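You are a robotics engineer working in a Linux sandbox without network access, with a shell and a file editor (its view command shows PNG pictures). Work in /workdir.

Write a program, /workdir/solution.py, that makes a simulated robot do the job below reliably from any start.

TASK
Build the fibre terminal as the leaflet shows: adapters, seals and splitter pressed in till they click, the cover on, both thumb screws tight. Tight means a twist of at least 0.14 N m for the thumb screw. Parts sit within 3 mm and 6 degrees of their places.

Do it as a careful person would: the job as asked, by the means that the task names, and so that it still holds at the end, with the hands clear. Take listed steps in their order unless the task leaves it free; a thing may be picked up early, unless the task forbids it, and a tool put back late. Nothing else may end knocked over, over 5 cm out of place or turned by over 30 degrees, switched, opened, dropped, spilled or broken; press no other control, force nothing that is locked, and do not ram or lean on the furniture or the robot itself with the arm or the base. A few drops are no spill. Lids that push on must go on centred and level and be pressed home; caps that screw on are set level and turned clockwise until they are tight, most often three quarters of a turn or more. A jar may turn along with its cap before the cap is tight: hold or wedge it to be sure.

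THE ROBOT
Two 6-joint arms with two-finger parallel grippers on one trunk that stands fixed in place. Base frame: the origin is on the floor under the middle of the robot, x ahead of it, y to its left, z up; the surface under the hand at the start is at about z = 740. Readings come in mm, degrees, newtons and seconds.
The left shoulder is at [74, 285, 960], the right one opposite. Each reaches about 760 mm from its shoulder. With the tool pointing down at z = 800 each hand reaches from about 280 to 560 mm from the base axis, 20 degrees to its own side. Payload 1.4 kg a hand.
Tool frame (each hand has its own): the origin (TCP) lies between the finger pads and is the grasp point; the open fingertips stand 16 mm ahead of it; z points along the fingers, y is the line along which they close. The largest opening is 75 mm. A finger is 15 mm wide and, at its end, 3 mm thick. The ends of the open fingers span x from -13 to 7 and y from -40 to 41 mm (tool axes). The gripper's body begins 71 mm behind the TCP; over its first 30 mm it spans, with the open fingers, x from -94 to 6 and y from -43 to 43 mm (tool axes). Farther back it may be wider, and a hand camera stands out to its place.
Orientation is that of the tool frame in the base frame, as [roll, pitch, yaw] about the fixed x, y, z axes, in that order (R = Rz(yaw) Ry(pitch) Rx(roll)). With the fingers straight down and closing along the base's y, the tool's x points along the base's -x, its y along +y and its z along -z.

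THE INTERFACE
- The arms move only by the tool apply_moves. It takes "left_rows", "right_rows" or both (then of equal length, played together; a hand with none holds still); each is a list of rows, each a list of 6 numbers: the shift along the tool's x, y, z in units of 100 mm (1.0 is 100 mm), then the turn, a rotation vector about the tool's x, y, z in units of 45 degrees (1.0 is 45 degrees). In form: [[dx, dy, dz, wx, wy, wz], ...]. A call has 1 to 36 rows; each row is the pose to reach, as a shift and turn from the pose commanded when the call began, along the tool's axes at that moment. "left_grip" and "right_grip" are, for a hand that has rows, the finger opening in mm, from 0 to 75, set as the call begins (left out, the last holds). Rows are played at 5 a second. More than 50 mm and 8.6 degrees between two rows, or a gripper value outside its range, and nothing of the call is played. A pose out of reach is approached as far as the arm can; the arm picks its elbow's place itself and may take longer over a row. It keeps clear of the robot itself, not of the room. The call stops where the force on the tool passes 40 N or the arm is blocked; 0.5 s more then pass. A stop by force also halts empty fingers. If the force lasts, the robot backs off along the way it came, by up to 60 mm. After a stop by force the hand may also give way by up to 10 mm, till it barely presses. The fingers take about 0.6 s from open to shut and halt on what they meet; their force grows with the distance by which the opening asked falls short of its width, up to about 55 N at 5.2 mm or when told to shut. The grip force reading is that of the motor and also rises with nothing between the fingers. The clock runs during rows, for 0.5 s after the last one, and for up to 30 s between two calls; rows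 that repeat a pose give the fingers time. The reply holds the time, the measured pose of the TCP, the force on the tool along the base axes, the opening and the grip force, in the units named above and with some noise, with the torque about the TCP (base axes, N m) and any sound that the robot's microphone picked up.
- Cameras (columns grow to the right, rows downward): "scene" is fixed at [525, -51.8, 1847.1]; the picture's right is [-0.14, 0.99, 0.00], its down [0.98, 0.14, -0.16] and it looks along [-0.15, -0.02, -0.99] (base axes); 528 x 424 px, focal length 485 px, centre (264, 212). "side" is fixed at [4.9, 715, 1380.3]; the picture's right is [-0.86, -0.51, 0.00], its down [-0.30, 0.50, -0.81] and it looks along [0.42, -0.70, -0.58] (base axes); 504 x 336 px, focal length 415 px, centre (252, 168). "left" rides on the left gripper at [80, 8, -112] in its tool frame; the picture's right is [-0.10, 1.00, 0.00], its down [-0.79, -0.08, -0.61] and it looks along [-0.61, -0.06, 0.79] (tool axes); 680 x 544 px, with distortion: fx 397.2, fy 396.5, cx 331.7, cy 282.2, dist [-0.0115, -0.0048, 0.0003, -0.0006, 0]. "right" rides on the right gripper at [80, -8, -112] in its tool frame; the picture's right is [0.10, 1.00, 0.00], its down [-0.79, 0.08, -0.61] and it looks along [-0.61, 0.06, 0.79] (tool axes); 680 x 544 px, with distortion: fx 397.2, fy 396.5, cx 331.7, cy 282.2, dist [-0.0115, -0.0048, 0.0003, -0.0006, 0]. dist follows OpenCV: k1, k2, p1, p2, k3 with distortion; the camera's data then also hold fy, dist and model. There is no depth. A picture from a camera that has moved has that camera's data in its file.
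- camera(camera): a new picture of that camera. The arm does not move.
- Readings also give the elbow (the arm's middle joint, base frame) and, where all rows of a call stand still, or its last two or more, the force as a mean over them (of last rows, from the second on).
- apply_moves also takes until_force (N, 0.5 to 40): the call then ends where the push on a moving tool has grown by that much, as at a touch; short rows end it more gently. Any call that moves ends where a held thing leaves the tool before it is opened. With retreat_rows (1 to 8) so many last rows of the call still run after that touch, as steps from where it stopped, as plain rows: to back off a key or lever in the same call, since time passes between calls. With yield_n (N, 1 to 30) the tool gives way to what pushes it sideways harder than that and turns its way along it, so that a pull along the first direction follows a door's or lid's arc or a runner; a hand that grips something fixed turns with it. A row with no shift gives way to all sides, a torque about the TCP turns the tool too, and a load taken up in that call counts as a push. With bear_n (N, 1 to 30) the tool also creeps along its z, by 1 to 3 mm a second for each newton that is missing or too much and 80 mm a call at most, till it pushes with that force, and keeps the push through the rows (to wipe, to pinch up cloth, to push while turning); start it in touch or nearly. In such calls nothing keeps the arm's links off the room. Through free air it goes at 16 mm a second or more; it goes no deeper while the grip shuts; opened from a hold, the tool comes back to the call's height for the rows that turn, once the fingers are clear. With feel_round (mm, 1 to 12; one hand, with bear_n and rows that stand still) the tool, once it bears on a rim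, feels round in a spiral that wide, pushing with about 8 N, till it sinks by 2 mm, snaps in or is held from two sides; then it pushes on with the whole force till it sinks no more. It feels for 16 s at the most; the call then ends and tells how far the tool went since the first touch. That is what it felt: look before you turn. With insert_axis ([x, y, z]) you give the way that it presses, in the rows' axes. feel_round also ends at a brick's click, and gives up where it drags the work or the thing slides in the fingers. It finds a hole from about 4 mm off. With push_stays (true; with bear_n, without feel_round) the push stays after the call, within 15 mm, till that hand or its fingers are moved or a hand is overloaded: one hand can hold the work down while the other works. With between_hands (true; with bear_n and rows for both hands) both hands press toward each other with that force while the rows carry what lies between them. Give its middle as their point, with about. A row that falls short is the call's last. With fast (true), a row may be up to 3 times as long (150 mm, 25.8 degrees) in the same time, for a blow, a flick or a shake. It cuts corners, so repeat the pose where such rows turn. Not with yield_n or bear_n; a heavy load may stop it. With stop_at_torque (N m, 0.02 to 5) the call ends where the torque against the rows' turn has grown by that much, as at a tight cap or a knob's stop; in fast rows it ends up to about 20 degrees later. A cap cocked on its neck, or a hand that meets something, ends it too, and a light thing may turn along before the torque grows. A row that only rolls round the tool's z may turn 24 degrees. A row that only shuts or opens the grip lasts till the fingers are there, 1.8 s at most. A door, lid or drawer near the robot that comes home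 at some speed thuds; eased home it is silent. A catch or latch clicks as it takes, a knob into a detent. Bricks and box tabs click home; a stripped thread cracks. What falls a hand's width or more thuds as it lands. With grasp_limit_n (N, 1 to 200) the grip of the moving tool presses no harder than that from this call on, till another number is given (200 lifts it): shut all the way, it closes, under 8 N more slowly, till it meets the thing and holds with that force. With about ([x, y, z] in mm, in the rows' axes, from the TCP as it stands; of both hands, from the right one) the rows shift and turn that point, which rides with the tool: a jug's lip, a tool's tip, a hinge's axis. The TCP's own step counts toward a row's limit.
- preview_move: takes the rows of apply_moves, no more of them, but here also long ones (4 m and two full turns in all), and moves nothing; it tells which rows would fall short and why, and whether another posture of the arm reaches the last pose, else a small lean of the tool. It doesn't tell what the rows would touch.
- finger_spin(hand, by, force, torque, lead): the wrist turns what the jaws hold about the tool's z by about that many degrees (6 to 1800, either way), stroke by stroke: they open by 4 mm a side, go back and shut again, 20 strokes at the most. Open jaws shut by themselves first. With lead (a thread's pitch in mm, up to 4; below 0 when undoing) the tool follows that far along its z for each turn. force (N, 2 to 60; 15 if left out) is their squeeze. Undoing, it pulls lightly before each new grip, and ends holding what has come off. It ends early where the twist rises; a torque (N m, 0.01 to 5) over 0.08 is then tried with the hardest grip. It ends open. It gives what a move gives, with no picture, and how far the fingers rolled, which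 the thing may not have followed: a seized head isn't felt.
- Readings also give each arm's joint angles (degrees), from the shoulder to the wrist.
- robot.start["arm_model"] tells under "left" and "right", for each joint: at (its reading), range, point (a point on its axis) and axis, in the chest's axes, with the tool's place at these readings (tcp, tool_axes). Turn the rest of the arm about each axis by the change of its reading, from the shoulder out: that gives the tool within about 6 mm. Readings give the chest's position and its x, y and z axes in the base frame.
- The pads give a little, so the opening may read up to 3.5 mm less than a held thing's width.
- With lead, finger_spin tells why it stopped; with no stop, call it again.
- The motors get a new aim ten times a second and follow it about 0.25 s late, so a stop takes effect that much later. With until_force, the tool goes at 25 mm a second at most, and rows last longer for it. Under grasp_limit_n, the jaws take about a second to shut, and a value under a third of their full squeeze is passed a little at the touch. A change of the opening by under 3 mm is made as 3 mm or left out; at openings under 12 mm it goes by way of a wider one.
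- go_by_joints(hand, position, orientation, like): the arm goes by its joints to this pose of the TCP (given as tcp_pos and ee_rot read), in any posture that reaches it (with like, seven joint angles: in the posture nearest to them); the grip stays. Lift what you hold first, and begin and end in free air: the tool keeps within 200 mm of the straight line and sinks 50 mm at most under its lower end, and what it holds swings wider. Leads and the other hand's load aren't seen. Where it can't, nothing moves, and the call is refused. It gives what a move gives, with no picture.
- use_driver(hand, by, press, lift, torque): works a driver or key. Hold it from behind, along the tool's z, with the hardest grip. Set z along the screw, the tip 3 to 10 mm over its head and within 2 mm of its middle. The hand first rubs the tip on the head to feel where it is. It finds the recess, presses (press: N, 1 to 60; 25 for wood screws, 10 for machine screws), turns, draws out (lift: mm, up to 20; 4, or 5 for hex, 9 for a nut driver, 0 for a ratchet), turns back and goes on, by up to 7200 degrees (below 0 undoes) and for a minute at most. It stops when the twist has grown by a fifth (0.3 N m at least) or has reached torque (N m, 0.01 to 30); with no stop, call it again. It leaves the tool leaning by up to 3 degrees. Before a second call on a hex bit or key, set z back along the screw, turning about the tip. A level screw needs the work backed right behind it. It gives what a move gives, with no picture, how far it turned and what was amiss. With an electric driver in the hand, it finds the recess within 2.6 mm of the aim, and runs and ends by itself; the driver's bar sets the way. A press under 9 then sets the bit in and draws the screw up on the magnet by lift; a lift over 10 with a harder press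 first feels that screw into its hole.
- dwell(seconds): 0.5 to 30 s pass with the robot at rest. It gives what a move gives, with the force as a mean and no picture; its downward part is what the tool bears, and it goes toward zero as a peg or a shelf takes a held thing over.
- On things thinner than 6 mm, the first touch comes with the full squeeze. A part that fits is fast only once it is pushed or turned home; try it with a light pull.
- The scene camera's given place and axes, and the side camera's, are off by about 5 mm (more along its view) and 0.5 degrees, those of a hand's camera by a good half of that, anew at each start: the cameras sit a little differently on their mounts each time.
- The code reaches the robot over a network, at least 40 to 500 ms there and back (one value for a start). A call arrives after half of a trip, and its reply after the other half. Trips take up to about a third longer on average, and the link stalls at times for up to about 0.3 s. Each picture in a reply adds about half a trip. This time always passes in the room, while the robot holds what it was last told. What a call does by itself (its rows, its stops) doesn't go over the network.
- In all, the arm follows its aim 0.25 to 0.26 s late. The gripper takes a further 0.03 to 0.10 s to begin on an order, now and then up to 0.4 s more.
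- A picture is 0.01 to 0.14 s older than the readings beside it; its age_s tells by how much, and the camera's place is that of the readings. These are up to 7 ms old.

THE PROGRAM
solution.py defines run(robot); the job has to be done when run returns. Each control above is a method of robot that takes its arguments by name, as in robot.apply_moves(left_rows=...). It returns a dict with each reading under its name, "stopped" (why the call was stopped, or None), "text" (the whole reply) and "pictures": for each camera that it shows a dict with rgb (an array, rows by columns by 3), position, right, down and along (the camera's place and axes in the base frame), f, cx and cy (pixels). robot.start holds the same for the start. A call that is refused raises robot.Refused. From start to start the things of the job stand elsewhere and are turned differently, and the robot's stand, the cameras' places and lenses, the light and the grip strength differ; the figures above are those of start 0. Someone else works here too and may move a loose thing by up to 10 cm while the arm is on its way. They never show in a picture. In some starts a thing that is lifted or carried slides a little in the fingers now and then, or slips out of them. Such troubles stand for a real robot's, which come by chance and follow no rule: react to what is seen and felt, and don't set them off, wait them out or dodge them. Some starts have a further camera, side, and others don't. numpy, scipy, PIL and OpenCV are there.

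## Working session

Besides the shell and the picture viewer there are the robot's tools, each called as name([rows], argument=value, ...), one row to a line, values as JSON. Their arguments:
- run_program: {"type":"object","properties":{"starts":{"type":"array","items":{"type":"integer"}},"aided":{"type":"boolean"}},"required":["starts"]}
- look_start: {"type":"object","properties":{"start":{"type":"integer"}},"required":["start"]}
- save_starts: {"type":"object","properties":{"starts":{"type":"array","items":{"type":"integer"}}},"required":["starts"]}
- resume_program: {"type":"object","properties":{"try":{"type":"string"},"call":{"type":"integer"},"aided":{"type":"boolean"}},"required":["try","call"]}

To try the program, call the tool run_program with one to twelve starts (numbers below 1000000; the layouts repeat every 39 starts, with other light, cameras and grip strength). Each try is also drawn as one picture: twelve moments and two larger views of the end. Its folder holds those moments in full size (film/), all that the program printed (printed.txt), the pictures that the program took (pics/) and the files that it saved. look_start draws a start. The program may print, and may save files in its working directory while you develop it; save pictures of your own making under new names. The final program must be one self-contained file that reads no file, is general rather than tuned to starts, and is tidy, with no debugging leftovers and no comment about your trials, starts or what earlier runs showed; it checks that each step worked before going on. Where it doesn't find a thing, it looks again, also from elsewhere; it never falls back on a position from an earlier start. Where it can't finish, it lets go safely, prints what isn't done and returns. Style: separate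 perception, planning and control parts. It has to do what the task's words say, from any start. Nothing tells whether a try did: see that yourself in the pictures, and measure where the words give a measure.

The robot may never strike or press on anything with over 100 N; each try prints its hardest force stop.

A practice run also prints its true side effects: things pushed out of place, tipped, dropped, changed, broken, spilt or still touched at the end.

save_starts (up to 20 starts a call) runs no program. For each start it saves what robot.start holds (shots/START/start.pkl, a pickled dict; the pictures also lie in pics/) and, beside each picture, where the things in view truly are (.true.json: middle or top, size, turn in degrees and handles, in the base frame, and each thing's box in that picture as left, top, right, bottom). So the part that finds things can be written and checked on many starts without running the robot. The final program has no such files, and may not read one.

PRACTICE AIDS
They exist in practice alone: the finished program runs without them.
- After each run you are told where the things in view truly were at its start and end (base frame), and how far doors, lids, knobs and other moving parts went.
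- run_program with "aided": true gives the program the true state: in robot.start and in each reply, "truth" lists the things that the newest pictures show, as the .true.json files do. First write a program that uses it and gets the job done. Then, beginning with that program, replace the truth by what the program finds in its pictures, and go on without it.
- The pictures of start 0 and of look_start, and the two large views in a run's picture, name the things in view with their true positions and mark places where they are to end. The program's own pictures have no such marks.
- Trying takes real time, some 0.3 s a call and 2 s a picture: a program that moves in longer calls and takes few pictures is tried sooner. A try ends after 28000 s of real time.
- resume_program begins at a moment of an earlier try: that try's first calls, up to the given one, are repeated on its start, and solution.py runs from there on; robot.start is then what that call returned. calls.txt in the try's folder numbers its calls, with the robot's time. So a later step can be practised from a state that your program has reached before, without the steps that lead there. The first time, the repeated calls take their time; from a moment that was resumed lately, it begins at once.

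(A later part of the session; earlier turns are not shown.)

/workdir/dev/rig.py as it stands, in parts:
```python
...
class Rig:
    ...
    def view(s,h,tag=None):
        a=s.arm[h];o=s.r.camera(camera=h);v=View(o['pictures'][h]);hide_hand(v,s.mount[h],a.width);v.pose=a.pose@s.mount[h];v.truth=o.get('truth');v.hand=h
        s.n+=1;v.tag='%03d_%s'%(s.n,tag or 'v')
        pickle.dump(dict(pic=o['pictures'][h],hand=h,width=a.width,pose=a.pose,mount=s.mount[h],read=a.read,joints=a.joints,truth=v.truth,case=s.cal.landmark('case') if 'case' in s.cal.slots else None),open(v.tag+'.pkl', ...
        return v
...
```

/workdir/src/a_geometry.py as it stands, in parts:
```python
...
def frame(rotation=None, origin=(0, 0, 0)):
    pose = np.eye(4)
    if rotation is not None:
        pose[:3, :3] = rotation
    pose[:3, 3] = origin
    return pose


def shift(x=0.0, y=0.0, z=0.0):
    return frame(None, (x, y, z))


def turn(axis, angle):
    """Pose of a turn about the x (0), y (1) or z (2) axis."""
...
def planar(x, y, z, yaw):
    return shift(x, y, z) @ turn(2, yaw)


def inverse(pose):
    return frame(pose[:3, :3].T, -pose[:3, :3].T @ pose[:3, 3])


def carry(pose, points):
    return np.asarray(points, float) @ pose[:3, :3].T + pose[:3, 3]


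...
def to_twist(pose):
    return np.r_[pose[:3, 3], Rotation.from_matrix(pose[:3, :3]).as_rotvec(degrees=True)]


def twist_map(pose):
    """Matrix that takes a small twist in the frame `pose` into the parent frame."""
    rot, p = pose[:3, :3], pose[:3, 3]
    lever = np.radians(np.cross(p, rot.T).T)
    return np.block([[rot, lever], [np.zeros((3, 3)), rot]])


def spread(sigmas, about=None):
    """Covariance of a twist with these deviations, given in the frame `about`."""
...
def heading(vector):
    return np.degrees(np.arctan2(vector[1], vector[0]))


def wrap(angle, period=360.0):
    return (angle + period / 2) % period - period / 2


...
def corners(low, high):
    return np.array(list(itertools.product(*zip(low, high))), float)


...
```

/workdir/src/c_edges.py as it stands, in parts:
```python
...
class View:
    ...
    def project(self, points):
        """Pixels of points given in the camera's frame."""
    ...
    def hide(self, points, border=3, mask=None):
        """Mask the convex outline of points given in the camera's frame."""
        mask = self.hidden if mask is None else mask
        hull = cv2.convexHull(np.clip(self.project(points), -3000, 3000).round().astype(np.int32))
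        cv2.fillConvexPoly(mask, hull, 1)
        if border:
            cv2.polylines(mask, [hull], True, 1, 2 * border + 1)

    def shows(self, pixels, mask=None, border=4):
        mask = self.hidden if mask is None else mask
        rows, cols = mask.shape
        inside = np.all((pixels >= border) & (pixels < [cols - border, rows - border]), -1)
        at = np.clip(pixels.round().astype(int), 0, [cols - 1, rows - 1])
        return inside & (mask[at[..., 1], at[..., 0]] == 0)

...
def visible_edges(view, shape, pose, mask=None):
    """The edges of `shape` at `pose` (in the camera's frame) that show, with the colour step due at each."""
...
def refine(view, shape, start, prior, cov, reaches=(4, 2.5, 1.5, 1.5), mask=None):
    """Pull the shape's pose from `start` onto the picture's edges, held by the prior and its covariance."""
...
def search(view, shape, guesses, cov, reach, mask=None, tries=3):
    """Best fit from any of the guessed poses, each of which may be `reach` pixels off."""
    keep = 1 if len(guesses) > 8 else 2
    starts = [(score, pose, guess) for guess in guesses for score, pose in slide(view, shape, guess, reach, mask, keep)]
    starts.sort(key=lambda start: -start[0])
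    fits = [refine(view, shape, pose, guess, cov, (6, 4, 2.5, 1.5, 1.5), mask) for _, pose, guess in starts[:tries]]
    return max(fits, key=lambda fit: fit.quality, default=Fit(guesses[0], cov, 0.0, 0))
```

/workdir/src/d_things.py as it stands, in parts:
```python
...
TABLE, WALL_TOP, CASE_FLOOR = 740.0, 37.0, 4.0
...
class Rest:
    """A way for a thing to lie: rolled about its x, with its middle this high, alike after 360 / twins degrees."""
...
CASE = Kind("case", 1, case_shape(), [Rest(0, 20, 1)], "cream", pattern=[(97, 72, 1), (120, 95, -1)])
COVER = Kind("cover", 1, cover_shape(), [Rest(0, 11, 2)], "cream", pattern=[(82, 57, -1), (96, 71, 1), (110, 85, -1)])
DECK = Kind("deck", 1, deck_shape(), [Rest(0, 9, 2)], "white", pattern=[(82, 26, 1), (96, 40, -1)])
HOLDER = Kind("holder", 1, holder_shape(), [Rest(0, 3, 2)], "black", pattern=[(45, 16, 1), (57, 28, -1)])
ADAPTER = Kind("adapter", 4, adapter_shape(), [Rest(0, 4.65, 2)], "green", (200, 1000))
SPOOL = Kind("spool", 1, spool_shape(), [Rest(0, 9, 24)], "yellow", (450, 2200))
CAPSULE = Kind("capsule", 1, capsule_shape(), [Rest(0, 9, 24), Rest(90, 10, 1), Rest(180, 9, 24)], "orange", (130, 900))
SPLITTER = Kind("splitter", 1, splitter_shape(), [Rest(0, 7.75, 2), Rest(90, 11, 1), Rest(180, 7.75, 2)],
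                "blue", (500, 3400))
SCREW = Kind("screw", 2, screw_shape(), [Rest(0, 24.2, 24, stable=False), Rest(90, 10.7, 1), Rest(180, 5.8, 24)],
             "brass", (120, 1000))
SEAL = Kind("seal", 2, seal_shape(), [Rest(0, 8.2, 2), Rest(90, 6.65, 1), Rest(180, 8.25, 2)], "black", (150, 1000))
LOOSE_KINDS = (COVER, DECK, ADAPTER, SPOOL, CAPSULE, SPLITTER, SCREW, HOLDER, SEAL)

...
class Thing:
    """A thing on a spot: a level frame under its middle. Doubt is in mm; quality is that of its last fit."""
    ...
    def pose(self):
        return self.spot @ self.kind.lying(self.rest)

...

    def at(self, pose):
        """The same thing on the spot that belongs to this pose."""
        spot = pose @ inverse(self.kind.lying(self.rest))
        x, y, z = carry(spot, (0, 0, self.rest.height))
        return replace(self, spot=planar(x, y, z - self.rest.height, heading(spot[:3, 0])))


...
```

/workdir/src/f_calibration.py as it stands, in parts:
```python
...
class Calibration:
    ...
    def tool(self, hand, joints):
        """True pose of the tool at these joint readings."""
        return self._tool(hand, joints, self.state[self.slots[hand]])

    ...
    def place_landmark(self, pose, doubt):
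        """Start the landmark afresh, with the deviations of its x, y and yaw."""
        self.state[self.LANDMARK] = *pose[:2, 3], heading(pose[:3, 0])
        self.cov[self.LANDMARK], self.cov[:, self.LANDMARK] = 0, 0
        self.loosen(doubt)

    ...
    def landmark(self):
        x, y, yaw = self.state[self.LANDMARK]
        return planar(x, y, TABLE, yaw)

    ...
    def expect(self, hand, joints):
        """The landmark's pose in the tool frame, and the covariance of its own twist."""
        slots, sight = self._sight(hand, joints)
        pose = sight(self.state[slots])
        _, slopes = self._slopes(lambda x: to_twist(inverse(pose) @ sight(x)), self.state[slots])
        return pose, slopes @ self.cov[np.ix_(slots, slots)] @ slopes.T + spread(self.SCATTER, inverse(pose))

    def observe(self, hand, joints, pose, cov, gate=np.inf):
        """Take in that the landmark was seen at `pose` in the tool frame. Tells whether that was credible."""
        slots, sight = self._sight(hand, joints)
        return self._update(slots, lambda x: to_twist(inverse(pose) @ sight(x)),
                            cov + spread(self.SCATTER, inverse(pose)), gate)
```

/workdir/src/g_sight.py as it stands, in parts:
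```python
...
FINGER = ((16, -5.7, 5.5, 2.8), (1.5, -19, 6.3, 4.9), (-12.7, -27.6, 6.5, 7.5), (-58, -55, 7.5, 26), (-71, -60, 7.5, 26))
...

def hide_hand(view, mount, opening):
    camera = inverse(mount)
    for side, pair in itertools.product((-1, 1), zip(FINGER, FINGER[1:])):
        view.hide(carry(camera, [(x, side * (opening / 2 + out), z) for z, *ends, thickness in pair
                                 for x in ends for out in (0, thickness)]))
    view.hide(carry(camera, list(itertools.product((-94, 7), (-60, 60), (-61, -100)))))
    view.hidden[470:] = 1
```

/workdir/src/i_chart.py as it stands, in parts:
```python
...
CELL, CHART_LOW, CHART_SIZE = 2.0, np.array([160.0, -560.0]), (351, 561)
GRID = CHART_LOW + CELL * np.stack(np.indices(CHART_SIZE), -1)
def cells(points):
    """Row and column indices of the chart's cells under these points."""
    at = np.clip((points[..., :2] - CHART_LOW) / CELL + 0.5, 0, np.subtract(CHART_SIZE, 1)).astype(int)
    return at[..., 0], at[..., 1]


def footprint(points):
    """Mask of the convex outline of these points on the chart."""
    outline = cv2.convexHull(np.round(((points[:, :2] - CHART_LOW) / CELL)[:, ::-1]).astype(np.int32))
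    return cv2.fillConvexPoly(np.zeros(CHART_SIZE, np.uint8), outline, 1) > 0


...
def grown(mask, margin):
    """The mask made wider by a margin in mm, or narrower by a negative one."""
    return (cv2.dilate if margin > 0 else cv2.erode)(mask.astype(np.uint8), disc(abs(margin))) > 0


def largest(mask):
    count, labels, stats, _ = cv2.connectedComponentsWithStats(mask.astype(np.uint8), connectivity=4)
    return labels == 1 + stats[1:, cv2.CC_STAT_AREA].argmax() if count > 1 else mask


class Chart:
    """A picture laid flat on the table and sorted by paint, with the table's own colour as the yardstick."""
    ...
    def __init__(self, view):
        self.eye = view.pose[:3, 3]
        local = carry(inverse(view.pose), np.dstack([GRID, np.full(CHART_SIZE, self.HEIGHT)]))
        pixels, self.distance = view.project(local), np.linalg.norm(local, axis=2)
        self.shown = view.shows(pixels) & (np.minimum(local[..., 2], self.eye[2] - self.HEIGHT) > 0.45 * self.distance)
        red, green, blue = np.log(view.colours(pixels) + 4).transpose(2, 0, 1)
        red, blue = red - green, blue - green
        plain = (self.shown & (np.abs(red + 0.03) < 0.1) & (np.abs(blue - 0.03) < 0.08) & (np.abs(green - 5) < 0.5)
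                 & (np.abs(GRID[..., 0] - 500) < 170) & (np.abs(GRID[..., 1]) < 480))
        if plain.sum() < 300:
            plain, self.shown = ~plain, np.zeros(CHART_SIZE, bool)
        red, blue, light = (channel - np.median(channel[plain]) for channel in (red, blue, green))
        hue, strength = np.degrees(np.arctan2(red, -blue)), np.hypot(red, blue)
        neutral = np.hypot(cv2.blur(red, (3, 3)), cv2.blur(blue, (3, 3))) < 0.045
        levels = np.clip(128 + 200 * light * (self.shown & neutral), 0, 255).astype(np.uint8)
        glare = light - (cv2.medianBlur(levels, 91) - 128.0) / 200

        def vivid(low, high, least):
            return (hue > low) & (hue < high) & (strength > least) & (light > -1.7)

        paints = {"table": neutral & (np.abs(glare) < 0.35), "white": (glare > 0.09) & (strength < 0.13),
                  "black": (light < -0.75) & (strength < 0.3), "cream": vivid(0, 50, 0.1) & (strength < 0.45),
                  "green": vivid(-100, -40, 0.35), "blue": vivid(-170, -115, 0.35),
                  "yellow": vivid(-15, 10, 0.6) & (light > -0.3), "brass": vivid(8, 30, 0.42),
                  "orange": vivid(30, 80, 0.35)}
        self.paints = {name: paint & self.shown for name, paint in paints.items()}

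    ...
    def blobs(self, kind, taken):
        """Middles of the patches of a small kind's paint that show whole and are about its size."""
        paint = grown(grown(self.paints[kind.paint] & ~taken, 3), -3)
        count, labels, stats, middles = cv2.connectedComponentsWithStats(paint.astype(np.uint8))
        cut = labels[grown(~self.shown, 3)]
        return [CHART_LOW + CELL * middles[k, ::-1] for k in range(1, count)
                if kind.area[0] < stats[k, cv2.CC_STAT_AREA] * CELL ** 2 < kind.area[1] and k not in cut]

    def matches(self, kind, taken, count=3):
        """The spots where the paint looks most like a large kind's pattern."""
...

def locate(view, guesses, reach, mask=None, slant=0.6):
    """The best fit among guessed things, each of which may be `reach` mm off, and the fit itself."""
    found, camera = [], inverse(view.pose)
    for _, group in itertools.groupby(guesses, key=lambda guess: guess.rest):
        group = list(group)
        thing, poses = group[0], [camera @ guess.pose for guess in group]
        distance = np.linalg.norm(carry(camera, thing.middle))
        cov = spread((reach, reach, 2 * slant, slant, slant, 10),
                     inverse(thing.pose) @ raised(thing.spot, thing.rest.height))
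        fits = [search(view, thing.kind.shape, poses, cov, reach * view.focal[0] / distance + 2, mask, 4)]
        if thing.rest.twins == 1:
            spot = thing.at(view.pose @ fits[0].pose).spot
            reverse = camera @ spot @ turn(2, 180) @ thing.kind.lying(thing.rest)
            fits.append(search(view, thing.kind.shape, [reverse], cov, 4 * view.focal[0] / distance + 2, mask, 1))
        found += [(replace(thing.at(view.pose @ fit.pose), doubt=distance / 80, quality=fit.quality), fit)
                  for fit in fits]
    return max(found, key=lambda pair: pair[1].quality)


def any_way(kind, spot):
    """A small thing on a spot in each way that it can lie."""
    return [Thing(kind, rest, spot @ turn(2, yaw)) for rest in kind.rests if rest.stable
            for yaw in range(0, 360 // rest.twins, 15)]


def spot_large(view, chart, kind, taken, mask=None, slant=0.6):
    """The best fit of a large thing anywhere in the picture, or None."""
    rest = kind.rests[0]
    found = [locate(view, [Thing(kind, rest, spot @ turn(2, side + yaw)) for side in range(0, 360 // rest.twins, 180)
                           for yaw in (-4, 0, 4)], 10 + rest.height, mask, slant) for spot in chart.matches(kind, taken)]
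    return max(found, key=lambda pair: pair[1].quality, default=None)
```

View /workdir/tmp/a.png

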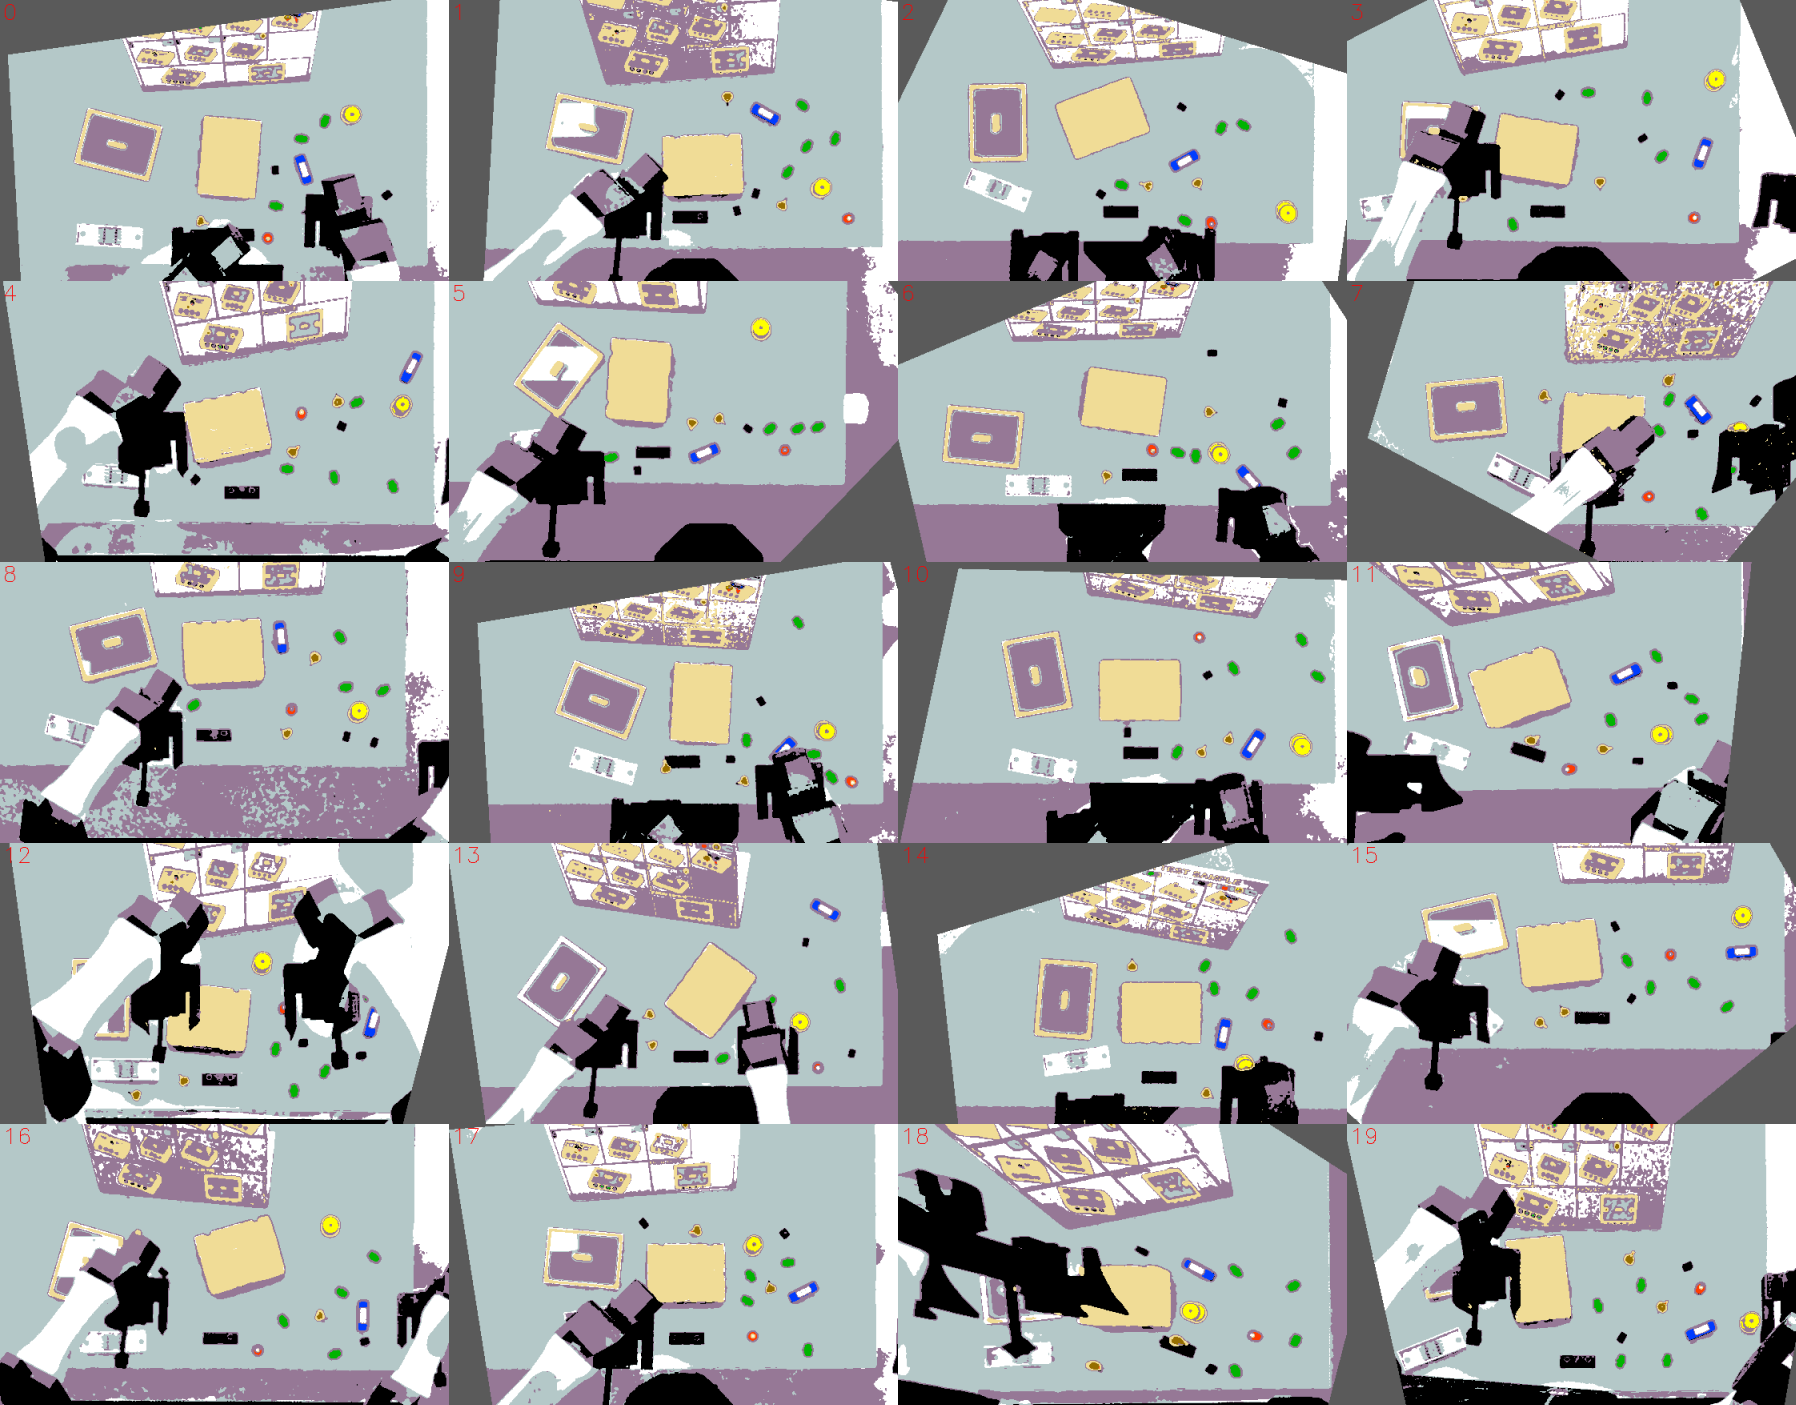

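```bash
cd /workdir; python - <<'E'
p='/workdir/src/d_things.py';s=open(p).read()
s=s.replace('[Rest(0, 11, 2)], "cream", pattern','[Rest(0, 11, 2)], "pale", pattern')
s=s.replace('LOOSE_KINDS = (COVER, DECK, ADAPTER, SPOOL, CAPSULE, SPLITTER, SCREW, HOLDER, SEAL)','LOOSE_KINDS = (COVER, ADAPTER, SPOOL, CAPSULE, SPLITTER, SCREW, DECK, HOLDER, SEAL)')
s=s.replace('''    def at(self, pose):''','''    def become(self, other):
        """Take over a newer sighting, in whichever of its alike turns is nearest to the old one."""
        old, new = heading(self.spot[:3, 0]), heading(other.spot[:3, 0])
        if other.rest == self.rest:
            new = old + (wrap(new - old, 360 / self.rest.twins) if self.rest.twins <= 2 else 0)
        self.rest, self.spot = other.rest, planar(*other.spot[:3, 3], new)
        self.doubt, self.quality = other.doubt, other.quality

    def at(self, pose):''')
open(p,'w').write(s)
p='/workdir/src/i_chart.py';s=open(p).read()
s=s.replace('''        self.paints = {name''','''        paints["pale"] = paints["cream"] | paints["white"]
        self.paints = {name''')
open(p,'w').write(s)
p='/workdir/src/g_sight.py';s=open(p).read()
a=s.index('def hide_hand')
s=s[:a]+'''class HandView(View):
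    """A picture from a hand, with the posture that it was taken in."""

    def __init__(self, picture, calibration, hand, joints, mount, opening):
        super().__init__(picture)
        self.hand, self.joints, self.mount = hand, joints, mount
        self.pose = calibration.tool(hand, joints) @ mount
        for side, pair in itertools.product((-1, 1), zip(FINGER, FINGER[1:])):
            self.hide_on_tool([(x, side * (opening / 2 + out), z) for z, *ends, thickness in pair
                               for x in ends for out in (0, thickness)])
        self.hide_on_tool(corners((-94, -60, -100), (7, 60, -61)))
        self.hidden[470:] = 1

    def hide_on_tool(self, points):
        self.hide(carry(inverse(self.mount), points))


class Load:
    """A thing between the fingers. Its pose is in the tool frame."""

    def __init__(self, thing, pose):
        self.kind, self.pose, self.last_seen = thing.kind, pose, None

    @property
    def points(self):
        return carry(self.pose, self.kind.points)

    def refit(self, view, doubt):
        """The pose that the picture shows, given the deviations of the known one along the tool's axes."""
        middle = carry(self.pose, (0, 0, self.kind.rests[0].height))
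        cov = spread(doubt, inverse(self.pose) @ shift(*middle))
        fit = search(view, self.kind.shape, [inverse(view.mount) @ self.pose], cov, 4 + 4 * doubt[0])
        return view.mount @ fit.pose, fit.quality

    def track(self, view):
        """Measure the pose at the first look, and follow any sliding at later ones. Returns the fit's quality."""
        loose = (2.5, 0.5, 2.0, 0.7, 5, 0.7)
        if self.last_seen is None:
            self.pose, _ = self.refit(view, (1.5, 0.4, 0.5, 0.5, 2, 0.5))
        seen, quality = self.refit(view, loose)
        if self.last_seen is None:
            self.last_seen = seen
        camera = inverse(view.mount)
        before, now = (view.project(carry(camera @ pose, self.kind.points)) for pose in (self.last_seen, seen))
        if quality > 0.45 and np.median(np.linalg.norm(now - before, axis=1)) > 1.5:
            self.pose, self.last_seen = seen @ inverse(self.last_seen) @ self.pose, seen
        return quality
'''
open(p,'w').write(s)
E
cat > src/j_world.py <<'E'
# =============================================================================
# Perception: what is known of the table and the things on it
# =============================================================================

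GOOD_FIT = 0.55


class World:
    """The loose things, the seats that are filled, and where there is table. The case is the calibration's landmark."""

    def __init__(self, calibration):
        self.calibration = calibration
        self.loose, self.filled = [], []
        self.table, self.trodden = np.zeros(CHART_SIZE, bool), np.zeros(CHART_SIZE, bool)
        self.case_lost = True

    @property
    def case(self):
        return Thing(CASE, CASE.rests[0], self.calibration.landmark)

    def seated(self, seat):
        return Thing(seat.kind, seat.kind.rests[0], self.calibration.landmark @ seat.place)

    @property
    def things(self):
        return [self.case, *map(self.seated, self.filled), *self.loose]

    def of_kind(self, kind):
        return [thing for thing in self.loose if thing.kind is kind]

    def missing(self, kind):
        return kind.count - sum(thing.kind is kind for thing in self.things)

    def mask_of_fitted(self, view):
        mask = view.hidden.copy()
        for seat in self.filled:
            if seat.kind is not COVER:
                view.hide(carry(inverse(view.pose), self.seated(seat).points), 2, mask)
        return mask

    def overlook(self, view):
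        """Find the case in a fixed camera's picture. Tells whether it shows."""
        found = spot_large(view, Chart(view), CASE, ~GRID.any(2), slant=1.0)
        if found is None or found[0].quality < GOOD_FIT:
            return False
        self.calibration.place_landmark(found[0].spot, (10, 10, 1.5))
        self.case_lost = False
        return True

    def chart_table(self, view):
        """Chart the table afresh from a fixed camera's picture, set right by where the case shows in it."""
        guess = inverse(view.pose) @ self.case.pose
        fit = search(view, CASE.shape, [guess], spread((15, 15, 2, 0.5, 0.5, 2)), 16)
        if fit.quality > GOOD_FIT:
            view.pose = shift(*(self.case.spot - view.pose @ fit.pose)[:2, 3]) @ view.pose
        self.table = largest(grown(grown(Chart(view).paints["table"], -4), 4))

    def see_case(self, view):
        """Follow the case, or the cover on it, in a hand's picture, and calibrate by it. Tells whether it was seen."""
        lids = [seat.place for seat in self.filled if seat.kind is COVER]
        kind, place = (COVER, lids[0]) if lids else (CASE, np.eye(4))
        expected, cov = self.calibration.expect(view.hand, view.joints)
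        guess, into = inverse(view.mount) @ expected @ place, twist_map(inverse(place))
        mask, doubt = self.mask_of_fitted(view), np.sqrt(np.trace(cov[:3, :3]))
        if not self.case_lost and len(visible_edges(view, kind.shape, guess, mask).points) < 70:
            return False
        guesses = [guess @ turn(2, yaw) for yaw in ((-8, -4, 0, 4, 8) if doubt > 8 else (0,))]
        wide = 4 * into @ cov @ into.T + spread((1, 1, 1, 0.3, 0.3, 0.3))
        fit = search(view, kind.shape, guesses, wide, min(4 + 5 * doubt, 70), mask, 3 if doubt > 2.5 else 1)
        if fit.quality < GOOD_FIT or fit.count < 60:
            found = spot_large(view, Chart(view), kind, ~GRID.any(2), slant=np.clip(doubt / 4, 0.6, 4), level=place[2, 3])
            if found is None or found[1].quality < GOOD_FIT or found[1].count < 150:
                return False
            fit = found[1]
            if lids and fit.pose[:3, 0] @ guess[:3, 0] < 0:
                fit.pose = fit.pose @ turn(2, 180)
        fit = refine(view, kind.shape, fit.pose, fit.pose, spread((20, 20, 20, 5, 5, 5)), (1.5, 1.5), mask)
        sight = (view.hand, view.joints, view.mount @ fit.pose @ inverse(place),
                 twist_map(place) @ fit.cov @ twist_map(place).T)
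        trace("case", view.tag, quality=fit.quality, n=fit.count, doubt=doubt, off=to_twist(inverse(guess) @ fit.pose))  # DEV
        if not self.calibration.observe(*sight, gate=7):
            trace("case re-placed")  # DEV
            self.calibration.place_landmark(view.pose @ fit.pose @ inverse(place), (30, 30, 10))
            if not self.calibration.observe(*sight, gate=12):
                return False
        view.pose = self.calibration.tool(view.hand, view.joints) @ view.mount
        self.case_lost = False
        return True

    def take_in(self, view):
        """Bring the loose things up to date with a hand's picture."""
        chart = Chart(view)
        self.table |= largest(grown(grown(chart.paints["table"], -4), 4))
        taken = np.zeros(CHART_SIZE, bool)
        for seat in self.filled:
            if seat.kind is not COVER:
                taken |= grown(chart.outline(self.seated(seat)), 5)
        for kind in LOOSE_KINDS:
            self.loose = [thing for thing in self.loose if thing.kind is not kind or not self._gone(chart, thing)]
            if sum(seat.kind is kind for seat in self.filled) < kind.count:
                (self._take_large if kind.pattern else self._take_small)(view, chart, kind, taken)
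            for thing in self.of_kind(kind):
                self.trodden |= footprint(thing.points)
                if kind is not COVER:
                    taken |= grown(chart.outline(thing), 3)
        self.trodden |= footprint(self.case.points)

    @staticmethod
    def _gone(chart, thing):
        outline = chart.outline(thing)
        return chart.paints["table"][outline].mean() > 0.5 and chart.paints[thing.kind.paint][outline].mean() < 0.03

    def _adopt(self, old, new):
        trace("saw", new.kind.name, new.rest.roll, at=new.middle, yaw=heading(new.spot[:3, 0]), q=new.quality, d=new.doubt, old=old and new.middle - old.middle)  # DEV
        if old is None:
            self.loose.append(new)
        else:
            old.become(new)

    def _take_large(self, view, chart, kind, taken):
        old = next(iter(self.of_kind(kind)), None)
        if old is not None:
            if chart.shown[chart.outline(old)].mean() < 0.5:
                return
            new, _ = locate(view, [old], 4 + old.doubt)
            if new.quality > GOOD_FIT:
                if new.doubt < old.doubt or np.linalg.norm(new.middle - old.middle) > 5:
                    self._adopt(old, new)
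                return
        found = spot_large(view, chart, kind, taken)
        if found and found[0].quality > GOOD_FIT and chart.shown[chart.outline(found[0])].mean() > 0.6:
            self._adopt(old, found[0])

    def _take_small(self, view, chart, kind, taken):
        for middle in chart.blobs(kind, taken):
            seen = [(np.linalg.norm(middle - GRID[chart.outline(thing)].mean(0)), k, thing)
                    for k, thing in enumerate(self.of_kind(kind))]
            apart, _, old = min(seen, default=(np.inf, 0, None))
            doubt = chart.distance[cells(middle)] / 80
            if doubt > 6.5 or (apart < 8 and doubt > 0.85 * old.doubt):
                continue
            spot = shift(*middle, self._level(middle))
            spot[:2, 3] += (chart.eye[:2] - middle) * (spot[2, 3] - TABLE) / (chart.eye[2] - chart.HEIGHT)
            new, _ = locate(view, any_way(kind, spot), 9)
            around = grown(chart.outline(new), 16) & ~chart.outline(new) & chart.shown
            on_leaflet = middle[0] > 580 and chart.paints["table"][around].mean() < 0.3 and spot[2, 3] == TABLE
            if new.quality > GOOD_FIT and not on_leaflet:
                self._adopt(old if apart < 18 else None, new)

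    def _level(self, point):
        """Height of the face that a small thing would lie on here."""
        faces = {CASE: CASE_FLOOR, DECK: 3.5, COVER: 12.1, HOLDER: 3.0}
        return max([TABLE] + [thing.spot[2, 3] + faces[thing.kind] for thing in self.things
                              if thing.kind in faces and footprint(thing.points)[cells(point)]])

    def examine(self, view, thing, reach):
        """Measure one loose thing from close by. Tells whether it is still there."""
        new, _ = locate(view, [thing] if reach < 4 or thing.kind.pattern else any_way(thing.kind, thing.spot), reach)
        trace("examined", new.kind.name, new.rest.roll, at=new.middle, yaw=heading(new.spot[:3, 0]), q=new.quality, moved=new.middle - thing.middle)  # DEV
        if new.quality > GOOD_FIT:
            thing.become(new)
        return new.quality > GOOD_FIT
E
python - <<'E'
p='/workdir/src/i_chart.py';s=open(p).read()
a=s.index('def spot_large')
s=s[:a]+'''def spot_large(view, chart, kind, taken=False, slant=0.6, level=0.0):
    """The best fit of a large thing anywhere in the picture, standing this high over the table, or None."""
    rest, found = kind.rests[0], []
    for spot in chart.matches(kind, np.asarray(taken)):
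        spot[:3, 3] += (chart.eye - spot[:3, 3]) * level / (chart.eye[2] - TABLE)
        guesses = [Thing(kind, rest, spot @ turn(2, side + yaw))
                   for side in range(0, 360 // rest.twins, 180) for yaw in (-4, 0, 4)]
        found.append(locate(view, guesses, 10 + rest.height, slant))
    return max(found, key=lambda pair: pair[1].quality, default=None)
'''
s=s.replace('def locate(view, guesses, reach, mask=None, slant=0.6):','def locate(view, guesses, reach, slant=0.6):').replace('/ distance + 2, mask, 4)','/ distance + 2, tries=4)').replace('/ distance + 2, mask, 1)','/ distance + 2, tries=1)')
open(p,'w').write(s)
p='/workdir/src/j_world.py';s=open(p).read()
s=s.replace(', ~GRID.any(2),',',')
open(p,'w').write(s)
E
```

```text
(no output)
```

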